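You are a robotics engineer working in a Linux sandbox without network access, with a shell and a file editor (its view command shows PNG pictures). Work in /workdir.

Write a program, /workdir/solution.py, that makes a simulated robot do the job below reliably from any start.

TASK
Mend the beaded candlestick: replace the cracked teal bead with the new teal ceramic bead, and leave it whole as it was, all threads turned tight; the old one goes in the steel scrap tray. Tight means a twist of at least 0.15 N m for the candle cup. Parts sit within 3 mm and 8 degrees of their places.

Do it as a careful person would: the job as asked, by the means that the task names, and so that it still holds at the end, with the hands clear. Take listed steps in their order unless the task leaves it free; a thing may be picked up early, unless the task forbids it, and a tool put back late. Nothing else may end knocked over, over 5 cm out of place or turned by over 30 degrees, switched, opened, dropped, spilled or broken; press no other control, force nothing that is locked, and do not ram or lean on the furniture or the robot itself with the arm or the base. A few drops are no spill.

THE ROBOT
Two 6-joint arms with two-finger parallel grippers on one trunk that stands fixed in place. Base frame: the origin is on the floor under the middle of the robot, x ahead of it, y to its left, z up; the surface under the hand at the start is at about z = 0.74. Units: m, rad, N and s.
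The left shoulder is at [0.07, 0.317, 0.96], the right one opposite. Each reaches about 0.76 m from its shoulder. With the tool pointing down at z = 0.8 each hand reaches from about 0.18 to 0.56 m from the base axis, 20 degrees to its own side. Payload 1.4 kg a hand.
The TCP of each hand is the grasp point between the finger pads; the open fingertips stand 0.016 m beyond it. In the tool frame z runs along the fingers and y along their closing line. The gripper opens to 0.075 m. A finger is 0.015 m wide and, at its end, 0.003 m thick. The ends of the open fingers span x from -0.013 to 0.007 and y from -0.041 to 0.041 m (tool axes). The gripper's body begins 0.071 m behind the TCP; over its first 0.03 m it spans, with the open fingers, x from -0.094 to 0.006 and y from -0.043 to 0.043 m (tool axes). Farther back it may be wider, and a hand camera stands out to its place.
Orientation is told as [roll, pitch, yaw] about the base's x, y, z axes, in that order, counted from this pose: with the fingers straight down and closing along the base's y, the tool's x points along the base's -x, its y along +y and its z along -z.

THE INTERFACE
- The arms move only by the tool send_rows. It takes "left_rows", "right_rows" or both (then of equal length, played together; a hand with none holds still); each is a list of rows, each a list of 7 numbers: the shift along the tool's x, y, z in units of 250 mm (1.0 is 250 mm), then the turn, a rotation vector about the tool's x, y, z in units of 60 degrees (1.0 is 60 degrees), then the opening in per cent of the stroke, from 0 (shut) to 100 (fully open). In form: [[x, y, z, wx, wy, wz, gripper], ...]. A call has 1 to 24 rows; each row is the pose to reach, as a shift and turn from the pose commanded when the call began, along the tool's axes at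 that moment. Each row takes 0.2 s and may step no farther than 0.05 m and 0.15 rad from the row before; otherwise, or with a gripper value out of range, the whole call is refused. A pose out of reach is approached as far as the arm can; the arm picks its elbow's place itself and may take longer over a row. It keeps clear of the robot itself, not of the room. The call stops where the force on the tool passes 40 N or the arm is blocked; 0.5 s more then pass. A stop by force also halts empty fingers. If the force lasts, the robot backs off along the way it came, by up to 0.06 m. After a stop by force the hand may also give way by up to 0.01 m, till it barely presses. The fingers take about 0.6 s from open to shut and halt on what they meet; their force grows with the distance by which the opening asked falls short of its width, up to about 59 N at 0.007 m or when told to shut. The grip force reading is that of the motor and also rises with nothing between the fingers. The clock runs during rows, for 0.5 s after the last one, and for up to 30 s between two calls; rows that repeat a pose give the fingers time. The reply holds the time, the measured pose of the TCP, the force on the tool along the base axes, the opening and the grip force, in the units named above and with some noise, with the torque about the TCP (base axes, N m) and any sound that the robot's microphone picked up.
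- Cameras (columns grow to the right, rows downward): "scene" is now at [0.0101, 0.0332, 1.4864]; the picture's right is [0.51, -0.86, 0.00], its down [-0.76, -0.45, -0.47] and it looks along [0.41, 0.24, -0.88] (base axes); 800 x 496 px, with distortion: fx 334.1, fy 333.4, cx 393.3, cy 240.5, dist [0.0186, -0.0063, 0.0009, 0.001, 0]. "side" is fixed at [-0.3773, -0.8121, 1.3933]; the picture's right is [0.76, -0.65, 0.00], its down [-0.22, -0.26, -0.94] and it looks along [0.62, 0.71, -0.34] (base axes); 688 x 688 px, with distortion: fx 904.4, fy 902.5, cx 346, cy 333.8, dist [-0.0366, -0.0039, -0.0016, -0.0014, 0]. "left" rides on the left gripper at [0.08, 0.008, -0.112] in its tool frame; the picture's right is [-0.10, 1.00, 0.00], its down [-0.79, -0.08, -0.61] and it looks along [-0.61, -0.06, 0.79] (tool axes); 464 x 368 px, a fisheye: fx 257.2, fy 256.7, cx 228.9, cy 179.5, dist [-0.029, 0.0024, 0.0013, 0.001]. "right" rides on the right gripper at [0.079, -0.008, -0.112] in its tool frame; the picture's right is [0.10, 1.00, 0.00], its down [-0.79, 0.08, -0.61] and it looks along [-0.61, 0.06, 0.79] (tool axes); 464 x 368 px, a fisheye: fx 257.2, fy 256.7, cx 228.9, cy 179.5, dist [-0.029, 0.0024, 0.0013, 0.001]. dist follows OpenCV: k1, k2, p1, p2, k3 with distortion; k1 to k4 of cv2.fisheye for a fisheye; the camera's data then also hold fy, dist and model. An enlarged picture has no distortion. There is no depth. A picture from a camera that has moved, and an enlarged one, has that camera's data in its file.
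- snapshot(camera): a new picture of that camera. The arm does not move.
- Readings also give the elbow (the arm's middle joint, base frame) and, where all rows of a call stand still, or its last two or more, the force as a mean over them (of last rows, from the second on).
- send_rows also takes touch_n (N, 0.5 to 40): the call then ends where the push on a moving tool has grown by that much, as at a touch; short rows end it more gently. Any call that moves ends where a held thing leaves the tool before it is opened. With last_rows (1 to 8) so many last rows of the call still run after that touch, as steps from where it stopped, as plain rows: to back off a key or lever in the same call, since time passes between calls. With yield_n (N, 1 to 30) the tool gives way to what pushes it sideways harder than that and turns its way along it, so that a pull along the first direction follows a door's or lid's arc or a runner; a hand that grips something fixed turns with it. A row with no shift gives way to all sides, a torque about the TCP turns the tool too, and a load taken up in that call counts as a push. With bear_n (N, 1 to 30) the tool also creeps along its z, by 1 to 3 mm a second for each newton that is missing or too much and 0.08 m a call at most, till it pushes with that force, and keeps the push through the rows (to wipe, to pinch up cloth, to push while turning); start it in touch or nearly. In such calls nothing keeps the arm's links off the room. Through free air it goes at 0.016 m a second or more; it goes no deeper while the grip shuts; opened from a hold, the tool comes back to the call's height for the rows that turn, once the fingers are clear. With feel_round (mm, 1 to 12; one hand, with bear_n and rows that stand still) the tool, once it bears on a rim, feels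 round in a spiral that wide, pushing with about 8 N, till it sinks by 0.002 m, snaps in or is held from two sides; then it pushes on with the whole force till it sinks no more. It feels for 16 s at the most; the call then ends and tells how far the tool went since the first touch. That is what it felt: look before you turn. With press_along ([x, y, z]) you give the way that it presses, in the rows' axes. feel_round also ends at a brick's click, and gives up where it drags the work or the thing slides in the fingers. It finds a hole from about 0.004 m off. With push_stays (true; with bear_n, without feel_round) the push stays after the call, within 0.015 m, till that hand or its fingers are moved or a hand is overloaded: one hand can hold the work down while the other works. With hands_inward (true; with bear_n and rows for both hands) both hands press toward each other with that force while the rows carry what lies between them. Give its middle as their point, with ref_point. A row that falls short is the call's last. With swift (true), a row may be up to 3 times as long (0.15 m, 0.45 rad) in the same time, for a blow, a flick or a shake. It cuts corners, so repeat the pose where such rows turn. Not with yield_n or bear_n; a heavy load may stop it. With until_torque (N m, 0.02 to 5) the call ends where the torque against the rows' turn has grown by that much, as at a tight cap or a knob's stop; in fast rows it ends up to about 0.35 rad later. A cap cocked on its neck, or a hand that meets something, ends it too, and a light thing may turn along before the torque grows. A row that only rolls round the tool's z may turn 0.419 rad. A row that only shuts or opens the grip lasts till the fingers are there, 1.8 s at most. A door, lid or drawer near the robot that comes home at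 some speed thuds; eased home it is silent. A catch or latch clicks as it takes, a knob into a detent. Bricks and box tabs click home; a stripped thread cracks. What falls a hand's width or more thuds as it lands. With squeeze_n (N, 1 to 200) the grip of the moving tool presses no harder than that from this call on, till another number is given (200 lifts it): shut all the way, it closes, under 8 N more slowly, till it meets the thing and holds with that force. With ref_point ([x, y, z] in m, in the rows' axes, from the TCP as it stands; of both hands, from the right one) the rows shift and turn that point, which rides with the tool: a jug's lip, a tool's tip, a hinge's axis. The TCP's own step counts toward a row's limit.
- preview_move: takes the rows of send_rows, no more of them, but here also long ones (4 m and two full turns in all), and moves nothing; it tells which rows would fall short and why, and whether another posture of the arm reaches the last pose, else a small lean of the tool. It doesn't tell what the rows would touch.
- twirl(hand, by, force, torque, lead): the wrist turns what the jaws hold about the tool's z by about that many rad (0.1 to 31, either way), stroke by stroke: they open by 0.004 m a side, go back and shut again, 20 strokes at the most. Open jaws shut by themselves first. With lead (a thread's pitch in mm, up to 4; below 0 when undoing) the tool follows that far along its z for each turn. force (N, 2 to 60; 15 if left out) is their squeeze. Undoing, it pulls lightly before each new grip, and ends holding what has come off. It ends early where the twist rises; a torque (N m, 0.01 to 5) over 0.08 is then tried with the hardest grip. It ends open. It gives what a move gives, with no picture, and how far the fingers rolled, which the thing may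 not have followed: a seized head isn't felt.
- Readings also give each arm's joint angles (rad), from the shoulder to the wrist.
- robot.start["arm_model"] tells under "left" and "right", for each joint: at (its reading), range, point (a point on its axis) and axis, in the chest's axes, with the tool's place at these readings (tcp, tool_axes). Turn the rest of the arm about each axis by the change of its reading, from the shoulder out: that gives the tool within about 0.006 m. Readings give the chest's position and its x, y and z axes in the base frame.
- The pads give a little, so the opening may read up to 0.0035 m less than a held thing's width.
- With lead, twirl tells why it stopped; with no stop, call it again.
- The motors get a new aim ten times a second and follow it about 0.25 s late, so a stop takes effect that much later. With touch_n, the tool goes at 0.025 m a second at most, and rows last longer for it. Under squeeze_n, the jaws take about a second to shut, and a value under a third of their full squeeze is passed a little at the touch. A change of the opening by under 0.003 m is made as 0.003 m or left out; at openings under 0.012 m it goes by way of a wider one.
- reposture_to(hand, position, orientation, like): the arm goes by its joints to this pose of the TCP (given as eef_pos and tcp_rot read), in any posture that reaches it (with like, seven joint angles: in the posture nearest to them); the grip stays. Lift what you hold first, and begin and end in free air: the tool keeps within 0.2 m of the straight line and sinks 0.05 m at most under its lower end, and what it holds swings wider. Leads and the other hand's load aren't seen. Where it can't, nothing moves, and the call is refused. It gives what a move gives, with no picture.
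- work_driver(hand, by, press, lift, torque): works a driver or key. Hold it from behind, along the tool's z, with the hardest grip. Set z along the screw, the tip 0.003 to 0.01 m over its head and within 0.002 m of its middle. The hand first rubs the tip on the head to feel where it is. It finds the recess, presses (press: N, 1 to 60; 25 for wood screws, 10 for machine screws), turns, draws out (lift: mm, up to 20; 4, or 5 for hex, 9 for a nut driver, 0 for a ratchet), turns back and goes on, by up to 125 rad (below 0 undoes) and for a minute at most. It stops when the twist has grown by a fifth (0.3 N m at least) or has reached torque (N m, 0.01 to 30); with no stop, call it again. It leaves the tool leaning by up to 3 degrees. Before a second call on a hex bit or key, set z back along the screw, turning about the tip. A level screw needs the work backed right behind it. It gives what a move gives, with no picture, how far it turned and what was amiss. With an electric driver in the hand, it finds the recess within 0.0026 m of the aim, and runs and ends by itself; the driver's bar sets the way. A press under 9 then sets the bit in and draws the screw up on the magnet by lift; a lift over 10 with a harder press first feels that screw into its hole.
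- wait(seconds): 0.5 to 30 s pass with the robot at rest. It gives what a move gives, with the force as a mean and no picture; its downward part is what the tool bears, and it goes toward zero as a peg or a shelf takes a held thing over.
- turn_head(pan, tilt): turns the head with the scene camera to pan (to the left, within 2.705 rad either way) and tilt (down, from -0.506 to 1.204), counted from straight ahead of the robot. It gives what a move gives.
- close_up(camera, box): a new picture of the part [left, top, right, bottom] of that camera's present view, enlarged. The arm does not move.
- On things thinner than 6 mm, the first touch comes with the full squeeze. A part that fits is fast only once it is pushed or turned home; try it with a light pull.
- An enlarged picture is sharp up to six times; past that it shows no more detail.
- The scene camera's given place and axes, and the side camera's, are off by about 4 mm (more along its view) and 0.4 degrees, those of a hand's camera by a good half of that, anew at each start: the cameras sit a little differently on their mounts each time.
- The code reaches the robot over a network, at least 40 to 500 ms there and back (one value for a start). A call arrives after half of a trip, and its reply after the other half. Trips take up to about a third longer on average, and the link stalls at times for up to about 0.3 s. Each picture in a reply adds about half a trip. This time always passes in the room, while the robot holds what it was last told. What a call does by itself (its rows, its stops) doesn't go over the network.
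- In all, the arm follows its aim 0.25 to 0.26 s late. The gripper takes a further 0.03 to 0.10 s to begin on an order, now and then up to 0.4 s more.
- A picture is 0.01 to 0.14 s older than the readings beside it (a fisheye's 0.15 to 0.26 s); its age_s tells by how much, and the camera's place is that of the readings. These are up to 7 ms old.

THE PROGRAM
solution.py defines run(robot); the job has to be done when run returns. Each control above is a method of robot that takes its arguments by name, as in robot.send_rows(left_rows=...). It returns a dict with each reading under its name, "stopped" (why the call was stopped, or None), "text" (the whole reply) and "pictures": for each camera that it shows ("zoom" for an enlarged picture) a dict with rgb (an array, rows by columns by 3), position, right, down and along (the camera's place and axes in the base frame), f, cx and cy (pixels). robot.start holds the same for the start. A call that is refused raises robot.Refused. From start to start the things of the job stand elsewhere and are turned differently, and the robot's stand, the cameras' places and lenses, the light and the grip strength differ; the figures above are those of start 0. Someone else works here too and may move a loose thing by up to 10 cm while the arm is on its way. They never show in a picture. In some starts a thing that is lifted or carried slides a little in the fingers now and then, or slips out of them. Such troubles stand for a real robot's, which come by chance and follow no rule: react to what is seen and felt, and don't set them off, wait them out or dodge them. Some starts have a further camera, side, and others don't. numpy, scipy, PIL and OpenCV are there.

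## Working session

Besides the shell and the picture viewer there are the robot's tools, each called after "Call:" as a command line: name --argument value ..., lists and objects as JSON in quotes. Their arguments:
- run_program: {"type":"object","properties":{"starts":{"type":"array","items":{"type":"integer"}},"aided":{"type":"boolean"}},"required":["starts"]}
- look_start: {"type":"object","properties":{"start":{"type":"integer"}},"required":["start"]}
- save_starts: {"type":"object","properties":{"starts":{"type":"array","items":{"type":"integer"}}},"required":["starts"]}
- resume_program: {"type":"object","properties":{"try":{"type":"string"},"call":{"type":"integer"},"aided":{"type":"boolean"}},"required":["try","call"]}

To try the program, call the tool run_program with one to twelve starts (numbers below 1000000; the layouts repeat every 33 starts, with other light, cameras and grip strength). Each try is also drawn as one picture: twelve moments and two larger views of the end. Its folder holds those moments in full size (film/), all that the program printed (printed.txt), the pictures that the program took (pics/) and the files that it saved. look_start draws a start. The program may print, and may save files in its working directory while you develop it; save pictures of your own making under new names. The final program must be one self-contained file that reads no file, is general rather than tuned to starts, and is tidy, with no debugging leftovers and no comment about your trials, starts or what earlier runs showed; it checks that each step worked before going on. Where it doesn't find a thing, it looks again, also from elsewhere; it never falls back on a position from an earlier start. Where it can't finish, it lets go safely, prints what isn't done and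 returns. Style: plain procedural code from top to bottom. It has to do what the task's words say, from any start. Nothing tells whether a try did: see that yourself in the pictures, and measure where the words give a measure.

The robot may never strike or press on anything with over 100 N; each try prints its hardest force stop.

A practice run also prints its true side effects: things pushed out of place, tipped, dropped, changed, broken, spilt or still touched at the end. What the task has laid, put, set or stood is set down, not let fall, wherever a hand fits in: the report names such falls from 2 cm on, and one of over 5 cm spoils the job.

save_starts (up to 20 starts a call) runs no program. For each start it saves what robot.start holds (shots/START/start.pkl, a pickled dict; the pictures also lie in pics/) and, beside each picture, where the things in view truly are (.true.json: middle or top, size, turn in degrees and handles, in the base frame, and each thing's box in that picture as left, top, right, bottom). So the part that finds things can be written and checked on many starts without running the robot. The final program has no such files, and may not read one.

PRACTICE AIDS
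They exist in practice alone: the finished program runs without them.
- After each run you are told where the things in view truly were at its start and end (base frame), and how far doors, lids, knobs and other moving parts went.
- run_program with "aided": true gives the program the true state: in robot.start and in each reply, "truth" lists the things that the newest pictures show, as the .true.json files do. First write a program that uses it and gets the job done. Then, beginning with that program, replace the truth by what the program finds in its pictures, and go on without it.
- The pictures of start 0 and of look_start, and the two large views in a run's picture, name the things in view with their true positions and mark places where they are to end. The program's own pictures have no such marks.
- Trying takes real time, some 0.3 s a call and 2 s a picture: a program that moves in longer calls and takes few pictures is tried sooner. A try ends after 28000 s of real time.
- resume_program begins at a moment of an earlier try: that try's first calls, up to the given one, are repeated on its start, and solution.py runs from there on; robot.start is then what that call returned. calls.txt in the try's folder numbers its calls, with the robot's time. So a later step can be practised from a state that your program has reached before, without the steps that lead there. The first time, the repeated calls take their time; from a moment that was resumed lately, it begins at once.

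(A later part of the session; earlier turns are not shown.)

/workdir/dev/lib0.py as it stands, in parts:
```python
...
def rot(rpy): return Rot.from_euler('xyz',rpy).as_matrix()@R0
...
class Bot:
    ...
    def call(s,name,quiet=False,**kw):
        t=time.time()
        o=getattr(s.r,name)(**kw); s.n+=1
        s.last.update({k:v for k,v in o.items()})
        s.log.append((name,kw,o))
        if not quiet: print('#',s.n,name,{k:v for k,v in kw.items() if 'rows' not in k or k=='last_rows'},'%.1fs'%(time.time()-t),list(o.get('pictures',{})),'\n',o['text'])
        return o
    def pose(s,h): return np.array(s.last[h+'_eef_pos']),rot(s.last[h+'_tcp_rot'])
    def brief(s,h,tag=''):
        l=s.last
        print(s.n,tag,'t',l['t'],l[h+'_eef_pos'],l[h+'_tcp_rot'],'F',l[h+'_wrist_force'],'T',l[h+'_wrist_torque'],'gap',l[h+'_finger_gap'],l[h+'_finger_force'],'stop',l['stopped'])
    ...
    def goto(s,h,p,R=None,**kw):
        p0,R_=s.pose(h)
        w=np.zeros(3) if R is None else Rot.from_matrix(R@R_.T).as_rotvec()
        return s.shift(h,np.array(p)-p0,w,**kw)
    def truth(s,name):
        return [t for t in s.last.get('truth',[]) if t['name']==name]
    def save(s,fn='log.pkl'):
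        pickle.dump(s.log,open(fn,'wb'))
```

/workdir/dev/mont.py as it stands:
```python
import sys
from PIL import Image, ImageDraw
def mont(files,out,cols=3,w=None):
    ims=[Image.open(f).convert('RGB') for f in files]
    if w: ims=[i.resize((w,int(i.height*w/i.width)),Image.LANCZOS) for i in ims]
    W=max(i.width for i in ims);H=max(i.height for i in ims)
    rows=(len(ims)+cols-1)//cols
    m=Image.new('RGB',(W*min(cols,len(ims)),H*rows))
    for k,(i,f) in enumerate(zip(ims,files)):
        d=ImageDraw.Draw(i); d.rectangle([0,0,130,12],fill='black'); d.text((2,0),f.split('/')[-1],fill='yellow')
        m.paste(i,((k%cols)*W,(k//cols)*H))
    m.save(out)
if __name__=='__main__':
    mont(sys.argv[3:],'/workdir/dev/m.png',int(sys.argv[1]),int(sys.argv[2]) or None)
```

View /workdir/dev/m.png

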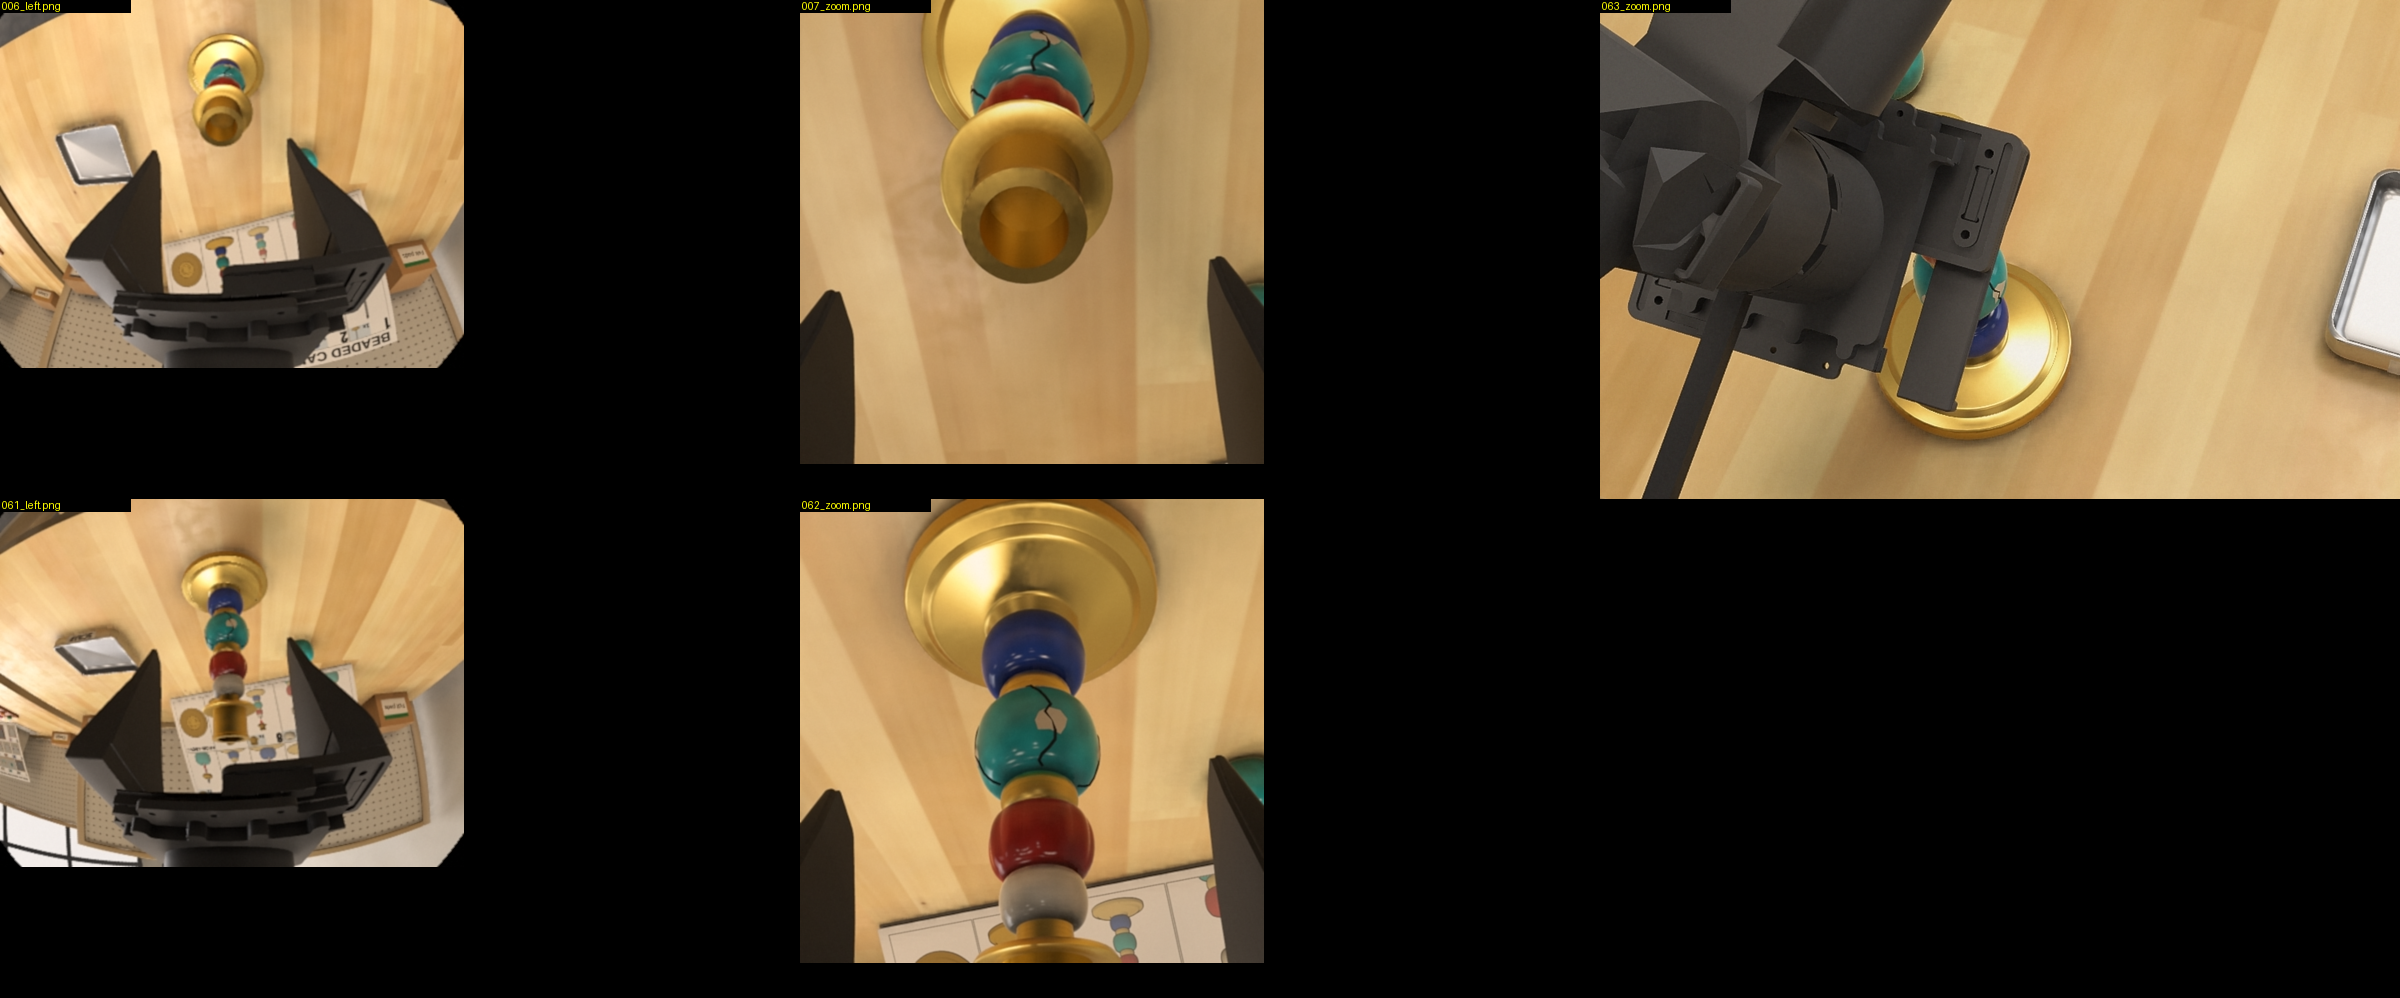

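```bash
cd /workdir; cat > dev/e2.py <<'E'
def proj(p,X):
    d=np.array(X,float)-p['position']; x=np.array([d@p['right'],d@p['down'],d@p['along']])
    if p.get('model')=='fisheye':
        r=np.hypot(x[0],x[1]); th=np.arctan2(r,x[2]); k=p['dist']; td=th*(1+k[0]*th**2+k[1]*th**4+k[2]*th**6+k[3]*th**8)
        return np.array([p['cx']+p['f']*td*x[0]/r,p['cy']+p['fy']*td*x[1]/r])
    return np.array([p['cx']+p['f']*x[0]/x[2],p['cy']+p['f']*x[1]/x[2]])
def run(robot):
    b=Bot(robot)
    c=np.array(b.truth('candle cup')[0]['centre'])
    P=robot.start['pictures']
    def zoom(cam,X,half,pic):
        u,v=proj(pic,X); H,W=pic['rgb'].shape[:2]
        u=min(max(u,half),W-half); v=min(max(v,half),H-half)
        return b.call('close_up',camera=cam,box=[int(u-half),int(v-half),int(u+half),int(v+half)],quiet=True)
    zoom('side',[c[0],c[1],0.83],58,P['side'])
    nb=b.truth('teal ceramic bead')[0]['centre']
    zoom('side',nb,58,P['side'])
    h='left'
    for z,pitch in ((0.93,-0.75),(0.85,-0.75)):
        b.goto(h,[c[0]-0.09,c[1],0.99],rot([0,-0.4,0]))
        b.goto(h,[c[0]-0.07,c[1],z],rot([0,pitch,0])); b.brief(h)
        pic=b.call('snapshot',camera='left',quiet=True)['pictures']['left']
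        zoom('left',[c[0],c[1],0.83],130,pic)
        for zz in (0.76,0.81,0.86,0.90): zoom('left',[c[0],c[1],zz],48,pic)
    b.save()
E
cat dev/lib0.py dev/e2.py > solution.py
python3 - <<'E'
import json,numpy as np
p=json.load(open('/workdir/runs/003_start1/pics/007_zoom.json'))
for z in (0.921,0.75):
    d=np.array([0.382,0.231,z])-p['position']; x=np.array([d@p['right'],d@p['down'],d@p['along']]); print(p['cx']+p['f']*x[0]/x[2],p['cy']+p['f']*x[1]/x[2],x[2])
E
```

```text
251.79771881452942 229.03717873005064 0.17554513000000005
248.9453610780345 53.43242896473578 0.3105496300000001
```

Call:
run_program --starts '[0]' --aided true

```text
start 0: the program ran to its end; ended at 15 s after 18 calls; force stops 0; side effects: none; picture: runs/004_start0/film.png
truly, at the start (base frame, m): candlestick foot middle [0.467, 0.384, 0.817], turned -48.0 degrees; blue ceramic bead middle [0.467, 0.384, 0.774], turned -48.0 degrees; brass spacer middle [0.467, 0.384, 0.793], turned -48.0 degrees; teal ceramic bead middle [0.429, 0.186, 0.755], turned 38.0 degrees; brass spacer middle [0.467, 0.384, 0.836], turned -48.0 degrees; red melon bead middle [0.467, 0.384, 0.853], turned -48.0 degrees; white ceramic bead middle [0.467, 0.384, 0.874], turned -48.0 degrees; candle cup middle [0.467, 0.384, 0.902], turned -48.0 degrees; cracked teal bead middle [0.467, 0.384, 0.814], turned -48.0 degrees; w scrap tray top [0.44, -0.05, 0.744], turned -90.0 degrees; steel scrap tray middle [0.44, -0.05, 0.75], turned -90.0 degrees; pack of steel rods middle [0.825, -0.23, 0.77], turned -87.0 degrees
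truly, at the end (base frame, m): candlestick foot middle [0.467, 0.384, 0.817], turned -48.0 degrees; blue ceramic bead middle [0.467, 0.384, 0.774], turned -48.0 degrees; brass spacer middle [0.467, 0.384, 0.793], turned -48.0 degrees; teal ceramic bead middle [0.429, 0.186, 0.755], turned 38.0 degrees; brass spacer middle [0.467, 0.384, 0.836], turned -48.0 degrees; red melon bead middle [0.467, 0.384, 0.853], turned -48.0 degrees; white ceramic bead middle [0.467, 0.384, 0.874], turned -48.0 degrees; candle cup middle [0.467, 0.384, 0.902], turned -48.0 degrees; cracked teal bead middle [0.467, 0.384, 0.814], turned -48.0 degrees; w scrap tray top [0.44, -0.05, 0.744], turned -90.0 degrees; steel scrap tray middle [0.44, -0.05, 0.75], turned -90.0 degrees; leaflet middle [0.7, 0.226, 0.873], turned -87.0 degrees; pack of steel rods middle [0.825, -0.23, 0.77], turned -87.0 degrees
4  t 5.1 [0.3969, 0.386, 0.9287] [0.011, -0.743, -0.005] F [2.3, 1.2, 0.3] T [0.01, 0.09, -0.01] gap 0.0751 0.1 stop None
12  t 11.6 [0.3971, 0.3858, 0.851] [0.009, -0.749, -0.011] F [0.9, 0.6, 1.6] T [-0.04, 0.03, -0.04] gap 0.0751 0.2 stop None
```

```bash
cd /workdir; P=runs/004_start0/pics; ls $P | grep png | tr '\n' ' '; python3 dev/mont.py 4 0 $(ls $P/*zoom.png | head -8)
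```

```text
000_left.png 000_right.png 000_scene.png 000_side.png 001_zoom.png 002_zoom.png 006_left.png 007_zoom.png 008_zoom.png 009_zoom.png 010_zoom.png 011_zoom.png 015_left.png 016_zoom.png 017_zoom.png 018_zoom.png 019_zoom.png 020_zoom.png 
```

View /workdir/dev/m.png

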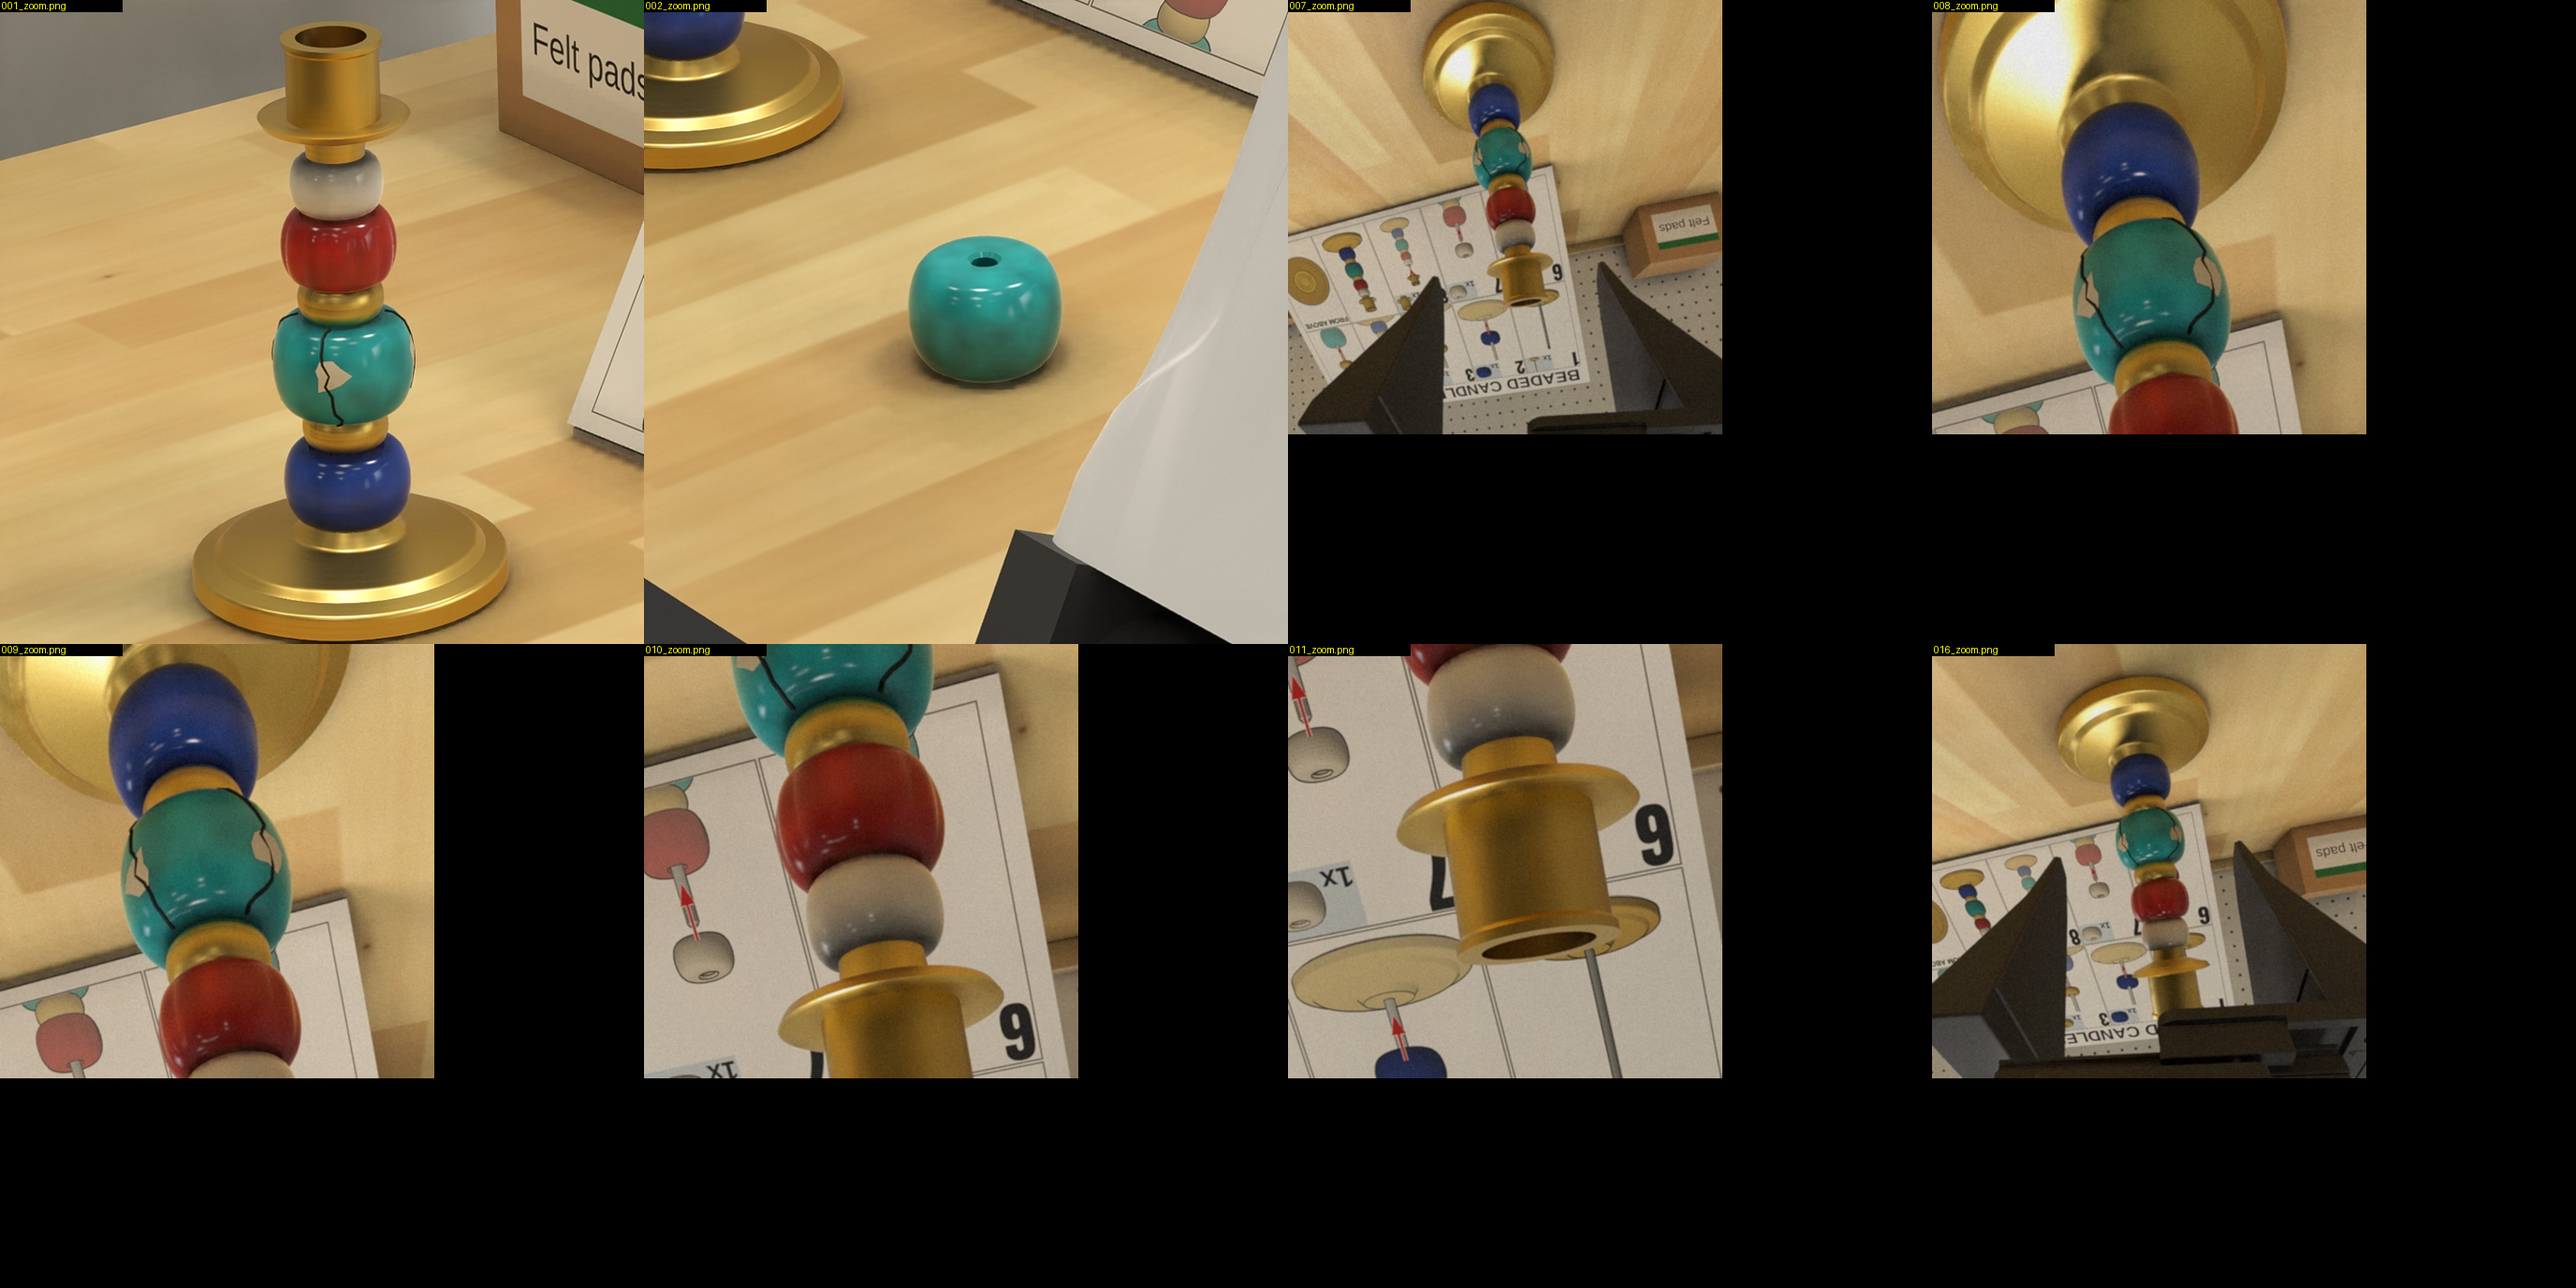

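```bash
cd /workdir
python3 - <<'E'
from PIL import Image
im=Image.open('/workdir/runs/004_start0/pics/001_zoom.png'); print(im.size)
a=im.crop((255,10,455,260)).resize((800,1000),Image.LANCZOS)
b=im.crop((195,500,395,688)).resize((800,752),Image.LANCZOS)
m=Image.new('RGB',(1600,1000)); m.paste(a,(0,0)); m.paste(b,(800,0)); m.save('/workdir/dev/m.png')
E
cat runs/004_start0/pics/001_zoom.json
```

```text
(688, 688)
{"position": [-0.3773, -0.8121, 1.3933], "right": [0.7558, -0.6548, 0.0], "down": [-0.2234, -0.2578, -0.94], "along": [0.6155, 0.7104, -0.3412], "f": 5348.4, "cx": 846.8, "cy": 235.8, "age_s": 0.101}
```

View /workdir/dev/m.png

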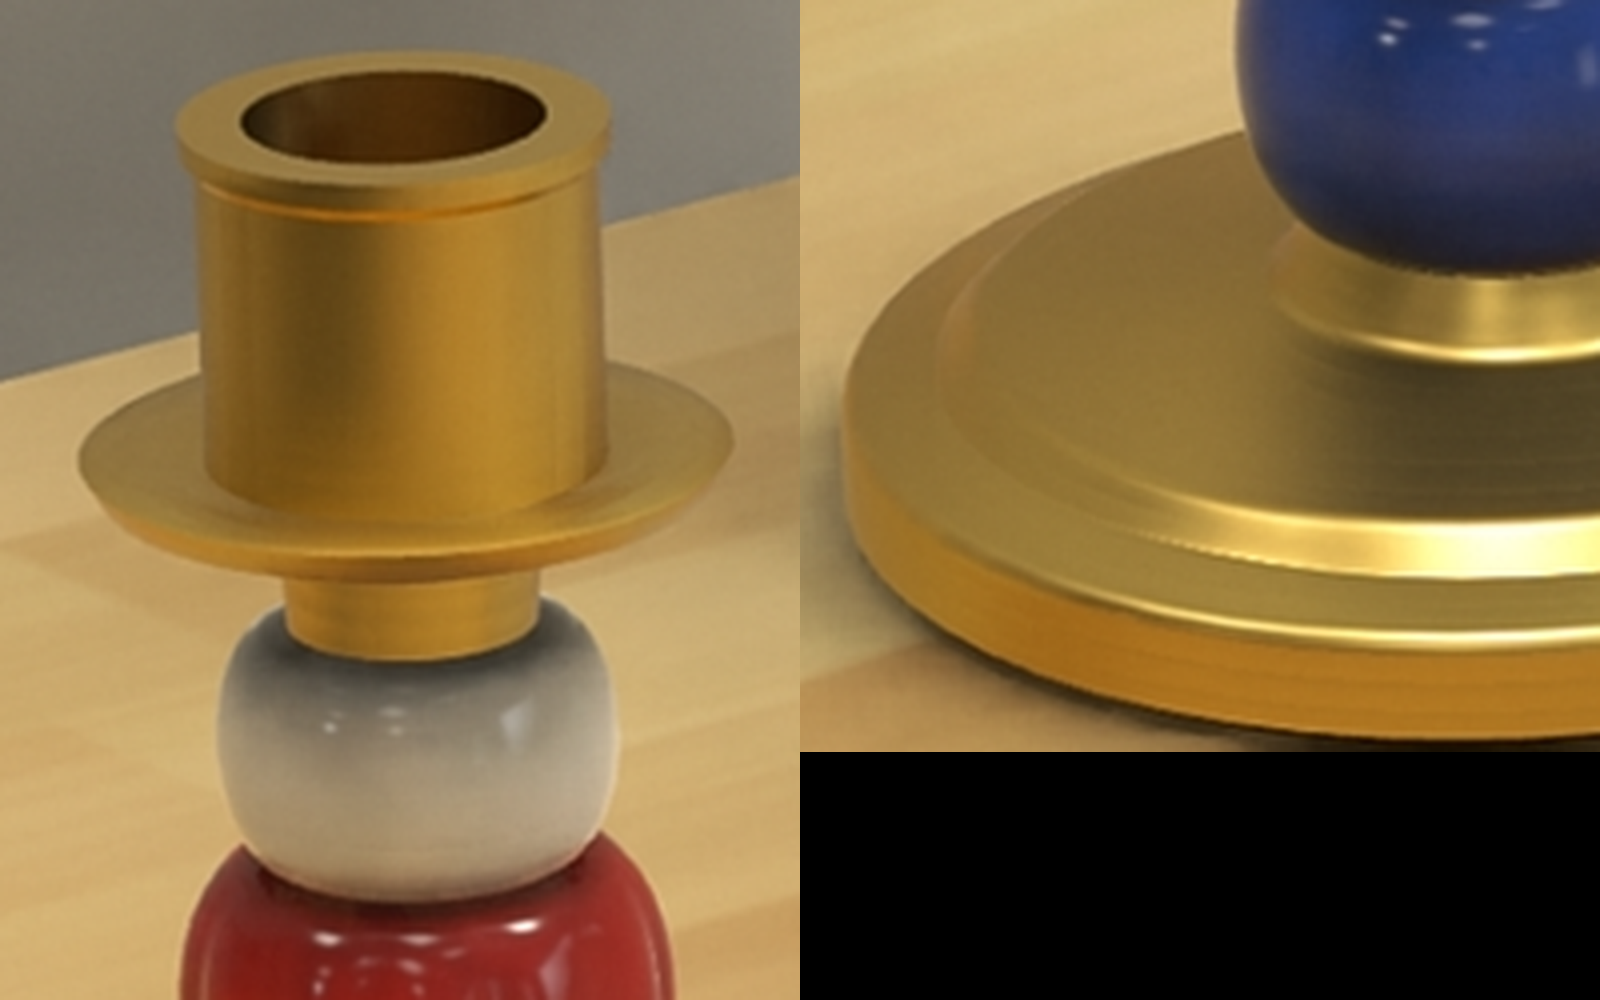

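```bash
cd /workdir; cat > dev/vis.py <<'E'
import numpy as np, cv2, json
from scipy.spatial.transform import Rotation as Rot
MM=0.001
def barrel(r,h,p=3.0,q=3.0):
    a=np.linspace(-np.pi/2,np.pi/2,25)
    return np.c_[r*np.abs(np.cos(a))**(2/p), h/2+h/2*np.sign(a)*np.abs(np.sin(a))**(2/q)]
def solid(profile,z=0.0): return (np.array(profile,float)+[0,z])*MM
def cam_axes(pic): return np.array([pic['right'],pic['down'],pic['along']],float)
def project(pic,X):
    x=(np.asarray(X,float)-pic['position'])@cam_axes(pic).T
    if pic.get('model')=='fisheye':
        r=np.hypot(x[...,0],x[...,1])+1e-12; t=np.arctan2(r,x[...,2]); k=pic['dist']
        u=x[...,:2]*(t*(1+k[0]*t**2+k[1]*t**4+k[2]*t**6+k[3]*t**8)/r)[...,None]
    else:
        u=x[...,:2]/x[...,2:]
        if 'dist' in pic:
            k=pic['dist']; r2=(u**2).sum(-1); a,b=u[...,0],u[...,1]; g=1+k[0]*r2+k[1]*r2**2+k[4]*r2**3
            u=np.stack([a*g+2*k[2]*a*b+k[3]*(r2+2*a*a),b*g+k[2]*(r2+2*b*b)+2*k[3]*a*b],-1)
    return u*[pic['f'],pic.get('fy',pic['f'])]+[pic['cx'],pic['cy']]
def frame(axis):
    z=axis/np.linalg.norm(axis); x=np.cross([0,1,0] if abs(z[1])<0.9 else [1,0,0],z); x/=np.linalg.norm(x)
    return np.c_[x,np.cross(z,x),z]
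AZ=np.linspace(0,2*np.pi,96,endpoint=False); CIRC=np.c_[np.cos(AZ),np.sin(AZ)]
def hidden(X,eye,solids):
    d=eye-X; d/=np.linalg.norm(d,axis=1)[:,None]
    P=X[:,None]+d[:,None]*np.r_[np.arange(1,30,1.0),np.arange(30,170,2.0)][:,None]*MM
    r=np.hypot(P[...,0],P[...,1]); out=np.zeros(len(X),bool)
    for s in solids:
        out|=(r<np.interp(P[...,2],s[:,1],s[:,0],left=0,right=0)-0.25*MM).any(1)
    return out
def outline(pic,shape,pos,axis,gap=4.0):
    F=frame(axis); eye=(np.array(pic['position'])-pos)@F
    Xs,Ns,Is=[],[],[]
    for k,s in enumerate(shape['solids']+[np.array([r]) for r in shape['rings']]):
        L=np.concatenate([s[:,None,:1]*CIRC,np.repeat(s[:,None,1:],len(AZ),1)],2).reshape(-1,3)
        uv=project(pic,L@F.T+pos)
        i=cv2.convexHull(uv.astype(np.float32),returnPoints=False)[:,0]; i=np.r_[i,i[0]]
        e=np.diff(uv[i],axis=0); l=np.linalg.norm(e,axis=1)+1e-9; c=np.r_[0,np.cumsum(l)]
        t=np.arange(0,c[-1],max(gap,c[-1]/200)); j=np.searchsorted(c,t,side='right')-1
        w=((t-c[j])/l[j])[:,None]
        Xs.append(L[i[j]]*(1-w)+L[i[j+1]]*w); Ns.append(np.c_[e[j,1],-e[j,0]]/l[j,None]); Is.append(np.full(len(t),k))
    X,N,I=map(np.concatenate,(Xs,Ns,Is))
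    ok=~hidden(X,eye,shape['solids'])
    return X[ok]@F.T,N[ok],I[ok]
def gradients(pic,blur=1.0):
    key=('grad',blur)
    if key not in pic:
        lab=cv2.cvtColor(pic['rgb'].astype(np.float32)/255,cv2.COLOR_RGB2Lab)
        lab=cv2.GaussianBlur(lab,(0,0),blur)
        pic[key]=(cv2.Sobel(lab,cv2.CV_32F,1,0,scale=1/8),cv2.Sobel(lab,cv2.CV_32F,0,1,scale=1/8))
    return pic[key]
def sample(img,uv):
    return cv2.remap(img,uv[...,0].astype(np.float32),uv[...,1].astype(np.float32),cv2.INTER_LINEAR)
def usable(pic,uv):
    h,w=pic['rgb'].shape[:2]
    ok=(uv[:,0]>3)&(uv[:,0]<w-4)&(uv[:,1]>3)&(uv[:,1]<h-4)
    if 'blocked' in pic: ok&=sample(pic['blocked'],uv[None])[0]==0
    return ok
def edge_offsets(pic,uv,N,sigma):
    gx,gy=gradients(pic)
    s=np.arange(-np.ceil(2.5*sigma)-1,np.ceil(2.5*sigma)+1.1,0.5)
    P=uv[:,None]+N[:,None]*s[:,None]; T=np.c_[-N[:,1],N[:,0]][:,None]
    ax=sum(sample(gx,P+k*T) for k in (-1.5,0,1.5))/3; ay=sum(sample(gy,P+k*T) for k in (-1.5,0,1.5))/3
    gn=((ax*N[:,None,None,0]+ay*N[:,None,None,1])**2).sum(-1); gt=((ay*N[:,None,None,0]-ax*N[:,None,None,1])**2).sum(-1)
    g=np.sqrt(np.maximum(gn-3*gt,0))
    peak=np.zeros_like(g,bool); peak[:,1:-1]=(g[:,1:-1]>=g[:,:-2])&(g[:,1:-1]>g[:,2:])
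    val=peak*g/(g+1.5)*np.exp(-0.5*(s/sigma)**2)
    j=np.clip(val.argmax(1),1,len(s)-2); i=np.arange(len(uv))
    a,b,c=g[i,j-1],g[i,j],g[i,j+1]
    return s[j]+0.5*np.clip(0.5*(a-c)/np.minimum(a-2*b+c,-1e-6),-1,1), val[i,j]
def match_shift(pic,uv,N,reach,blur=2.0):
    gx,gy=gradients(pic,1.5)
    xx,yy,xy=(gx*gx).sum(-1),(gy*gy).sum(-1),(gx*gy).sum(-1); n=xx+yy+1.0
    if 'blocked' in pic: n=n+1e6*pic['blocked']
    A=cv2.GaussianBlur(np.dstack([(xx-yy)/n,2*xy/n]),(0,0),blur)
    R=int(reach); A=np.pad(A,((2*R,2*R),(2*R,2*R),(0,0))); h,w=pic['rgb'].shape[:2]
    S=np.zeros((2*R+1,2*R+1),np.float32)
    for (u,v),(a,b) in zip(np.round(uv).astype(int),N):
        if -R<=u<w+R and -R<=v<h+R:
            S+=A[v+R:v+3*R+1,u+R:u+3*R+1]@np.float32([a*a-b*b,2*a*b])
    j,i=np.unravel_index(S.argmax(),S.shape)
    return np.array([i-R,j-R],float),S.max()/len(uv)
def fit(pic,shape,pos,axis,reach=0,spos=0.02,stilt=0.08,sigmas=(6,6,4,4,3,2,2,1.5,1.2,1.2)):
    pos=np.array(pos,float); axis=np.array(axis,float); C=cam_axes(pic); p0,a0=pos.copy(),axis.copy()
    if reach:
        X,N,_=outline(pic,shape,pos,axis); d,_=match_shift(pic,project(pic,X+pos),N,reach)
        pos+=C[:2].T@d*((X.mean(0)+pos-pic['position'])@C[2])/pic['f']
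    W=np.diag(1/np.r_[np.broadcast_to(spos,3),stilt,stilt]**2)
    for sg in sigmas:
        X,N,I=outline(pic,shape,pos,axis); uv=project(pic,X+pos); ok=usable(pic,uv)
        X,N,uv,I=X[ok],N[ok],uv[ok],I[ok]
        if len(X)<10: return None
        d,w=edge_offsets(pic,uv,N,sg); F=frame(axis); e=1e-5
        J=np.stack([((project(pic,X+pos+e*m)-uv)*N).sum(1)/e for m in (*np.eye(3),np.cross(F[:,0],X),np.cross(F[:,1],X))],1)
        r0=np.r_[p0-pos,np.cross(axis,a0)@F[:,:2]]; step=np.zeros(5)
        for _ in range(4):
            k=w/(1+((d-J@step)/(0.6*sg))**2)/(10*sg)
            H=J.T@(J*k[:,None])+W; step=np.linalg.solve(H,J.T@(k*d)+W@r0)
        pos+=step[:3]; axis=Rot.from_rotvec(F[:,:2]@step[3:]).apply(axis)
    return dict(pos=pos,axis=axis,score=float(w.mean()),uv=uv,d=d-J@step,w=w,I=I,N=N,X=X,sd=np.sqrt(np.diag(np.linalg.inv(H))),H=H-W,F=F)
def load(fn):
    p=json.load(open(fn.replace('.png','.json'))); p={k:(np.array(v) if isinstance(v,list) else v) for k,v in p.items()}
    p['rgb']=cv2.imread(fn)[...,::-1].copy(); return p
def draw(pic,res,scale=2):
    im=cv2.resize(pic['rgb'],None,fx=scale,fy=scale,interpolation=cv2.INTER_CUBIC)
    for r in (res if isinstance(res,list) else [res]):
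        if r is None: continue
        for (u,v),w in zip(r['uv'],r['w']):
            cv2.circle(im,(int(((u+.5)*scale-.5)*16),int(((v+.5)*scale-.5)*16)),16,(0,255,0) if w>0.25 else (255,0,255),-1,cv2.LINE_AA,4)
    return im
def show(ims,cols=3,fn='/workdir/dev/m.png'):
    H=max(i.shape[0] for i in ims); W=max(i.shape[1] for i in ims); rows=(len(ims)+cols-1)//cols
    m=np.zeros((H*rows,W*min(cols,len(ims)),3),np.uint8)
    for k,i in enumerate(ims): m[k//cols*H:k//cols*H+i.shape[0],k%cols*W:k%cols*W+i.shape[1]]=i
    cv2.imwrite(fn,m[...,::-1])
E
cat > dev/shapes.py <<'E'
from vis import *
P0=dict(fr=50,fz0=0.8,fz1=8,dr=43,dz=10,d2r=40,d2z=13.5,cr=17,cz=17,c2r=14,
 blr=19.5,blh=25,blp=3,blq=3,spr=13,sph=12,spp=3,spq=3,ter=21.5,teh=31,tep=3,teq=3,rer=17.3,reh=23,rep=3,req=3,whr=14.2,whh=18,whp=3,whq=3,
 nr=9.1,flz0=9,flr0=21,flr=23.5,flz=13.5,tur=14.5,tuz=11.5,lr=15.5,lz=35.5,top=38,bore=11)
def build(P):
    g=type('g',(),P)
    foot=[solid([(g.fr,g.fz0),(g.fr,g.fz1)]),solid([(g.dr,g.dz),(g.d2r,g.d2z),(g.cr,g.cz)]),solid([(g.cr,g.cz),(g.c2r,22)])]
    b=lambda n,z: solid(barrel(P[n+'r'],P[n+'h'],P[n+'p'],P[n+'q']),z-P[n+'h']/2)
    beads=[b('bl',34.5),b('sp',53),b('te',74.5),b('sp',96),b('re',113.5),b('wh',134)]
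    z=143
    cup=[solid([(g.nr,0),(g.nr,g.flz0)],z),solid([(g.flr0,g.flz0),(g.flr,g.flz)],z),solid([(g.tur,g.flz),(g.tur,g.lz)],z),solid([(g.lr,g.lz),(g.lr,g.top)],z)]
    return dict(solids=foot+beads+cup,rings=[(g.bore*MM,(z+g.top)*MM)])
E
cat > dev/t1.py <<'E'
from shapes import *
S=build(P0); ims=[]
for fn,c,reach in [('004_start0/pics/001',(0.467,0.384),60),('004_start0/pics/007',(0.467,0.384),60),('003_start1/pics/062',(0.382,0.231),60),('003_start1/pics/007',(0.382,0.231),60)]:
    p=load('/workdir/runs/'+fn+'_zoom.png')
    r=fit(p,S,[*c,0.74],[0,0,1],reach,sigmas=(10,10,8,6,6,4,4,3,2,2,1.5,1.2,1.2))
    print(np.round((r['pos']-[*c,0.74])*1000,1),np.round(np.degrees(r['axis'][:2]),2),r['score'],np.round(r['sd']*1000,2))
    im=draw(p,r); ims.append(im[:,300:1150] if len(ims)==0 else im[:,180:720])
show([np.hstack([cv2.resize(i,None,fx=928/i.shape[0],fy=928/i.shape[0],interpolation=cv2.INTER_AREA) for i in ims])])
E
cd dev; time python3 t1.py
```

```text
[6.8 1.5 1.9] [-0.34 -0.02] 0.443938041642337 [0.79 1.1  0.58 2.51 2.01]
[-0.9 -9.5 -6.5] [0.7 4.5] 0.5489875703257474 [ 0.56  0.33  0.68  3.97 10.61]
[ 1.6 -7.1  1.8] [-1.36 -0.3 ] 0.43429834784585963 [0.46 0.17 0.47 2.26 4.72]
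[-1.6 -6.   2.2] [-0.13 -0.24] 0.612900857326251 [0.29 0.18 0.57 1.23 2.15]
real	0m1.817s
user	0m1.825s
sys	0m0.119s
```

View /workdir/dev/m.png

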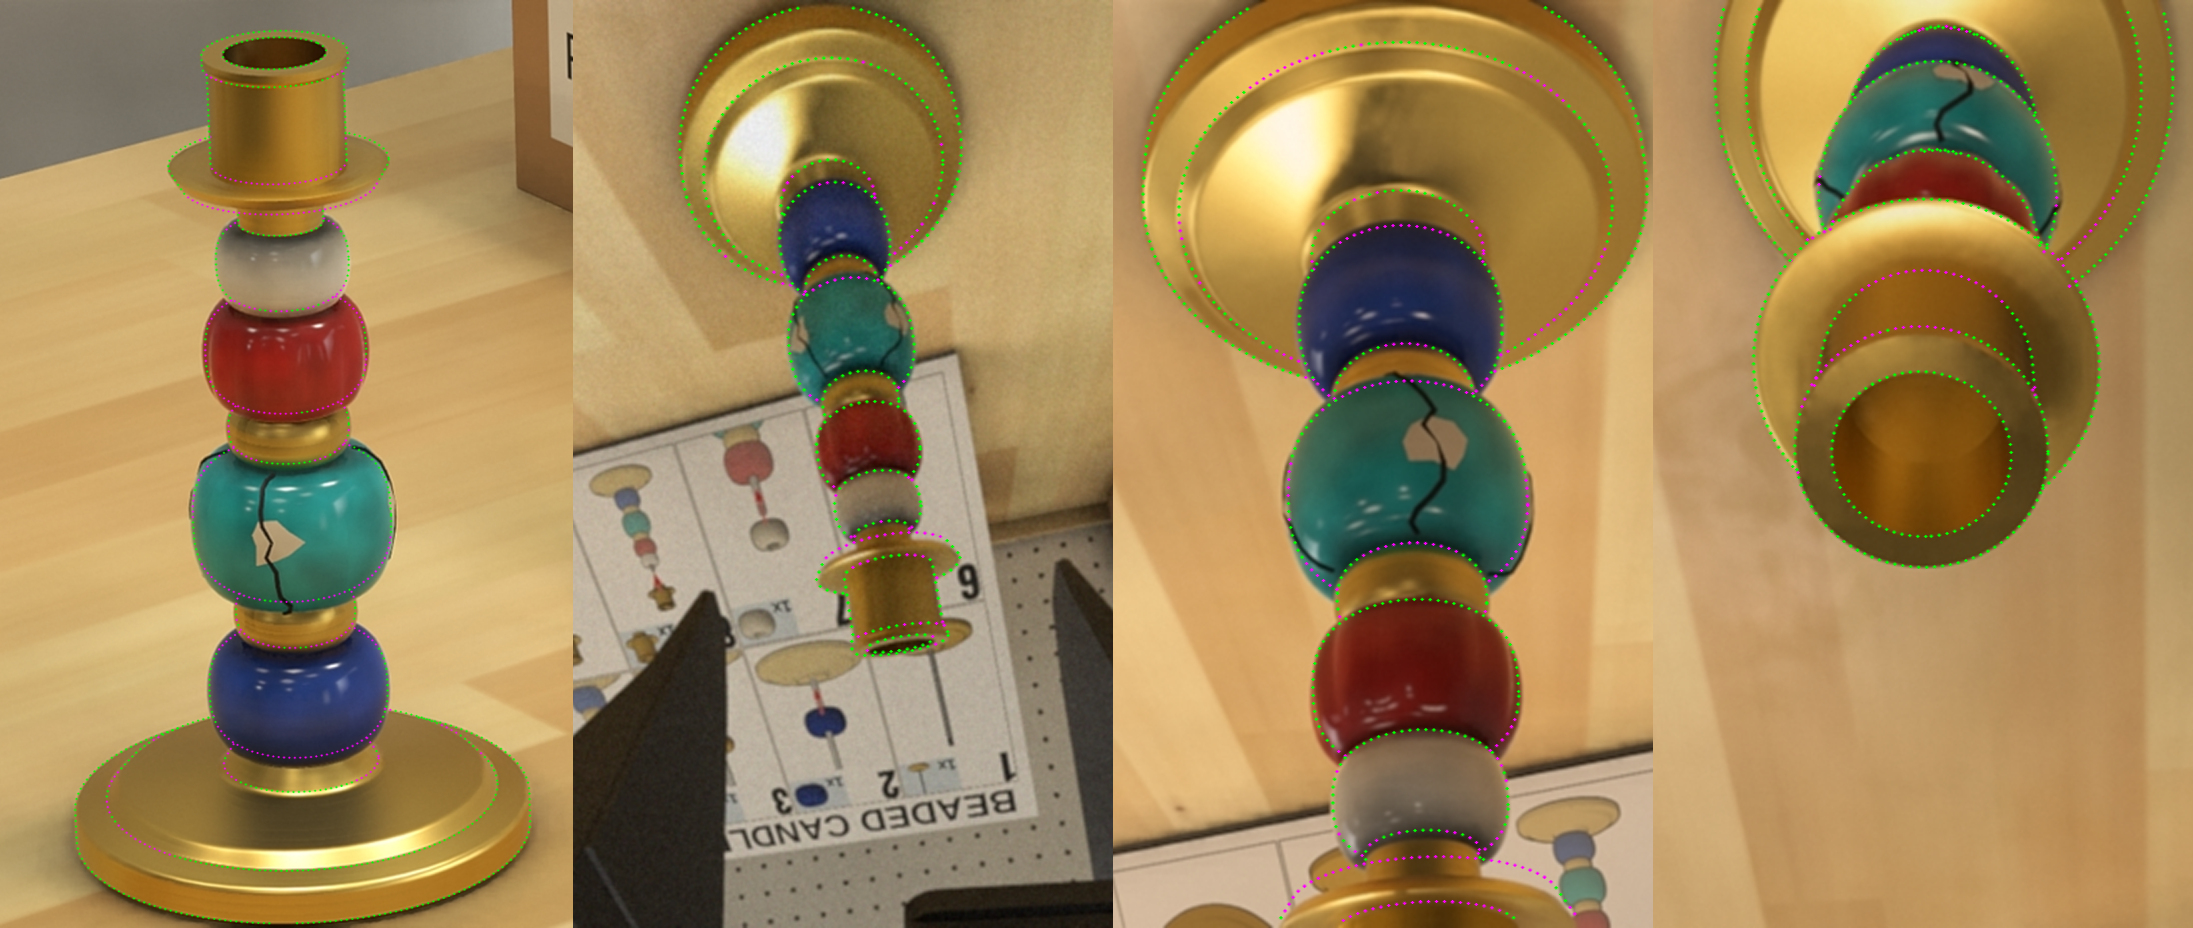

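```bash
cd /workdir; cat > dev/hdr.py <<'E'
import sys; sys.path.insert(0,'/workdir/dev')
from lib0 import *
from vis import *
E
cat >> dev/lib0.py <<'E'
def campic(b,h):
    s=b.r.start; p0=np.array(s[h+'_eef_pos']); R_0=rot(s[h+'_tcp_rot']); pic=s['pictures'][h]
    p,R=b.pose(h); D=R@R_0.T
    o={k:v for k,v in pic.items() if k!='rgb'}
    o['position']=p+D@(pic['position']-p0)
    for k in ('right','down','along'): o[k]=D@pic[k]
    return o
def zoom_on(b,h,pts,margin=12,minw=78):
    from vis import project
    uv=project(campic(b,h),np.array(pts)); lo=uv.min(0)-margin; hi=uv.max(0)+margin
    c=(lo+hi)/2; w=min(max((hi-lo).max(),minw),360)
    if not (0<c[0]<464 and 0<c[1]<368): return None
    c=np.clip(c,w/2,np.array([464,368])-w/2)
    return b.call('close_up',camera=h,box=[int(c[0]-w/2),int(c[1]-w/2),int(c[0]-w/2)+int(w),int(c[1]-w/2)+int(w)],quiet=True)['pictures']['zoom']
def ringpts(c,r,z): return [[c[0]+r*np.cos(a),c[1]+r*np.sin(a),z] for a in np.arange(8)*np.pi/4]
E
cat > dev/e3.py <<'E'
def run(robot):
    b=Bot(robot); h='left'; data=[]
    c=np.array(b.truth('candle cup')[0]['centre']); nb=np.array(b.truth('teal ceramic bead')[0]['centre'])
    az=np.arctan2(c[1]-0.3,c[0]-0.06)
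    def look(tag):
        st={k:v for k,v in b.last.items() if k not in('pictures','text','truth')}
        a=zoom_on(b,h,ringpts(c,0.05,0.74)+ringpts(c,0.02,0.92))
        z=zoom_on(b,h,ringpts(nb,0.025,0.755),20)
        data.append(dict(tag=tag,st=st,stick=a,bead=z)); b.brief(h,tag)
    b.goto(h,[c[0]-0.02,c[1],0.99],rot([0,0,az]))
    for yaw in (0,0.4,0.8,1.2,1.6,1.2,0.8,0.4,0,-0.4,-0.8,-1.2,-1.6,-1.2,-0.8,-0.4,0):
        for k in range(2): b.goto(h,[c[0],c[1],0.95],rot([0,0,az+yaw]),hold=1)
        look('yaw%.1f'%yaw)
    rng=np.random.default_rng(1)
    for k in range(22):
        yaw=az+rng.uniform(-1.3,1.3); R=rot([0,0,yaw])@Rot.from_rotvec([rng.uniform(-.25,.25),rng.uniform(-0.55,0.1),0]).as_matrix()
        p=np.array([c[0],c[1],0.87])-R[:,2]*0.06+R[:,0]*rng.uniform(0,0.04)+rng.uniform(-0.02,0.02,3); p[2]=rng.uniform(0.955,1.01)
        b.goto(h,p,R,hold=2); look('rnd')
    pickle.dump(dict(data=data,start={k:v for k,v in robot.start.items()},c=c,nb=nb),open('data.pkl','wb'))
E
cat dev/hdr.py dev/e3.py > solution.py
```

```text
(no output)
```

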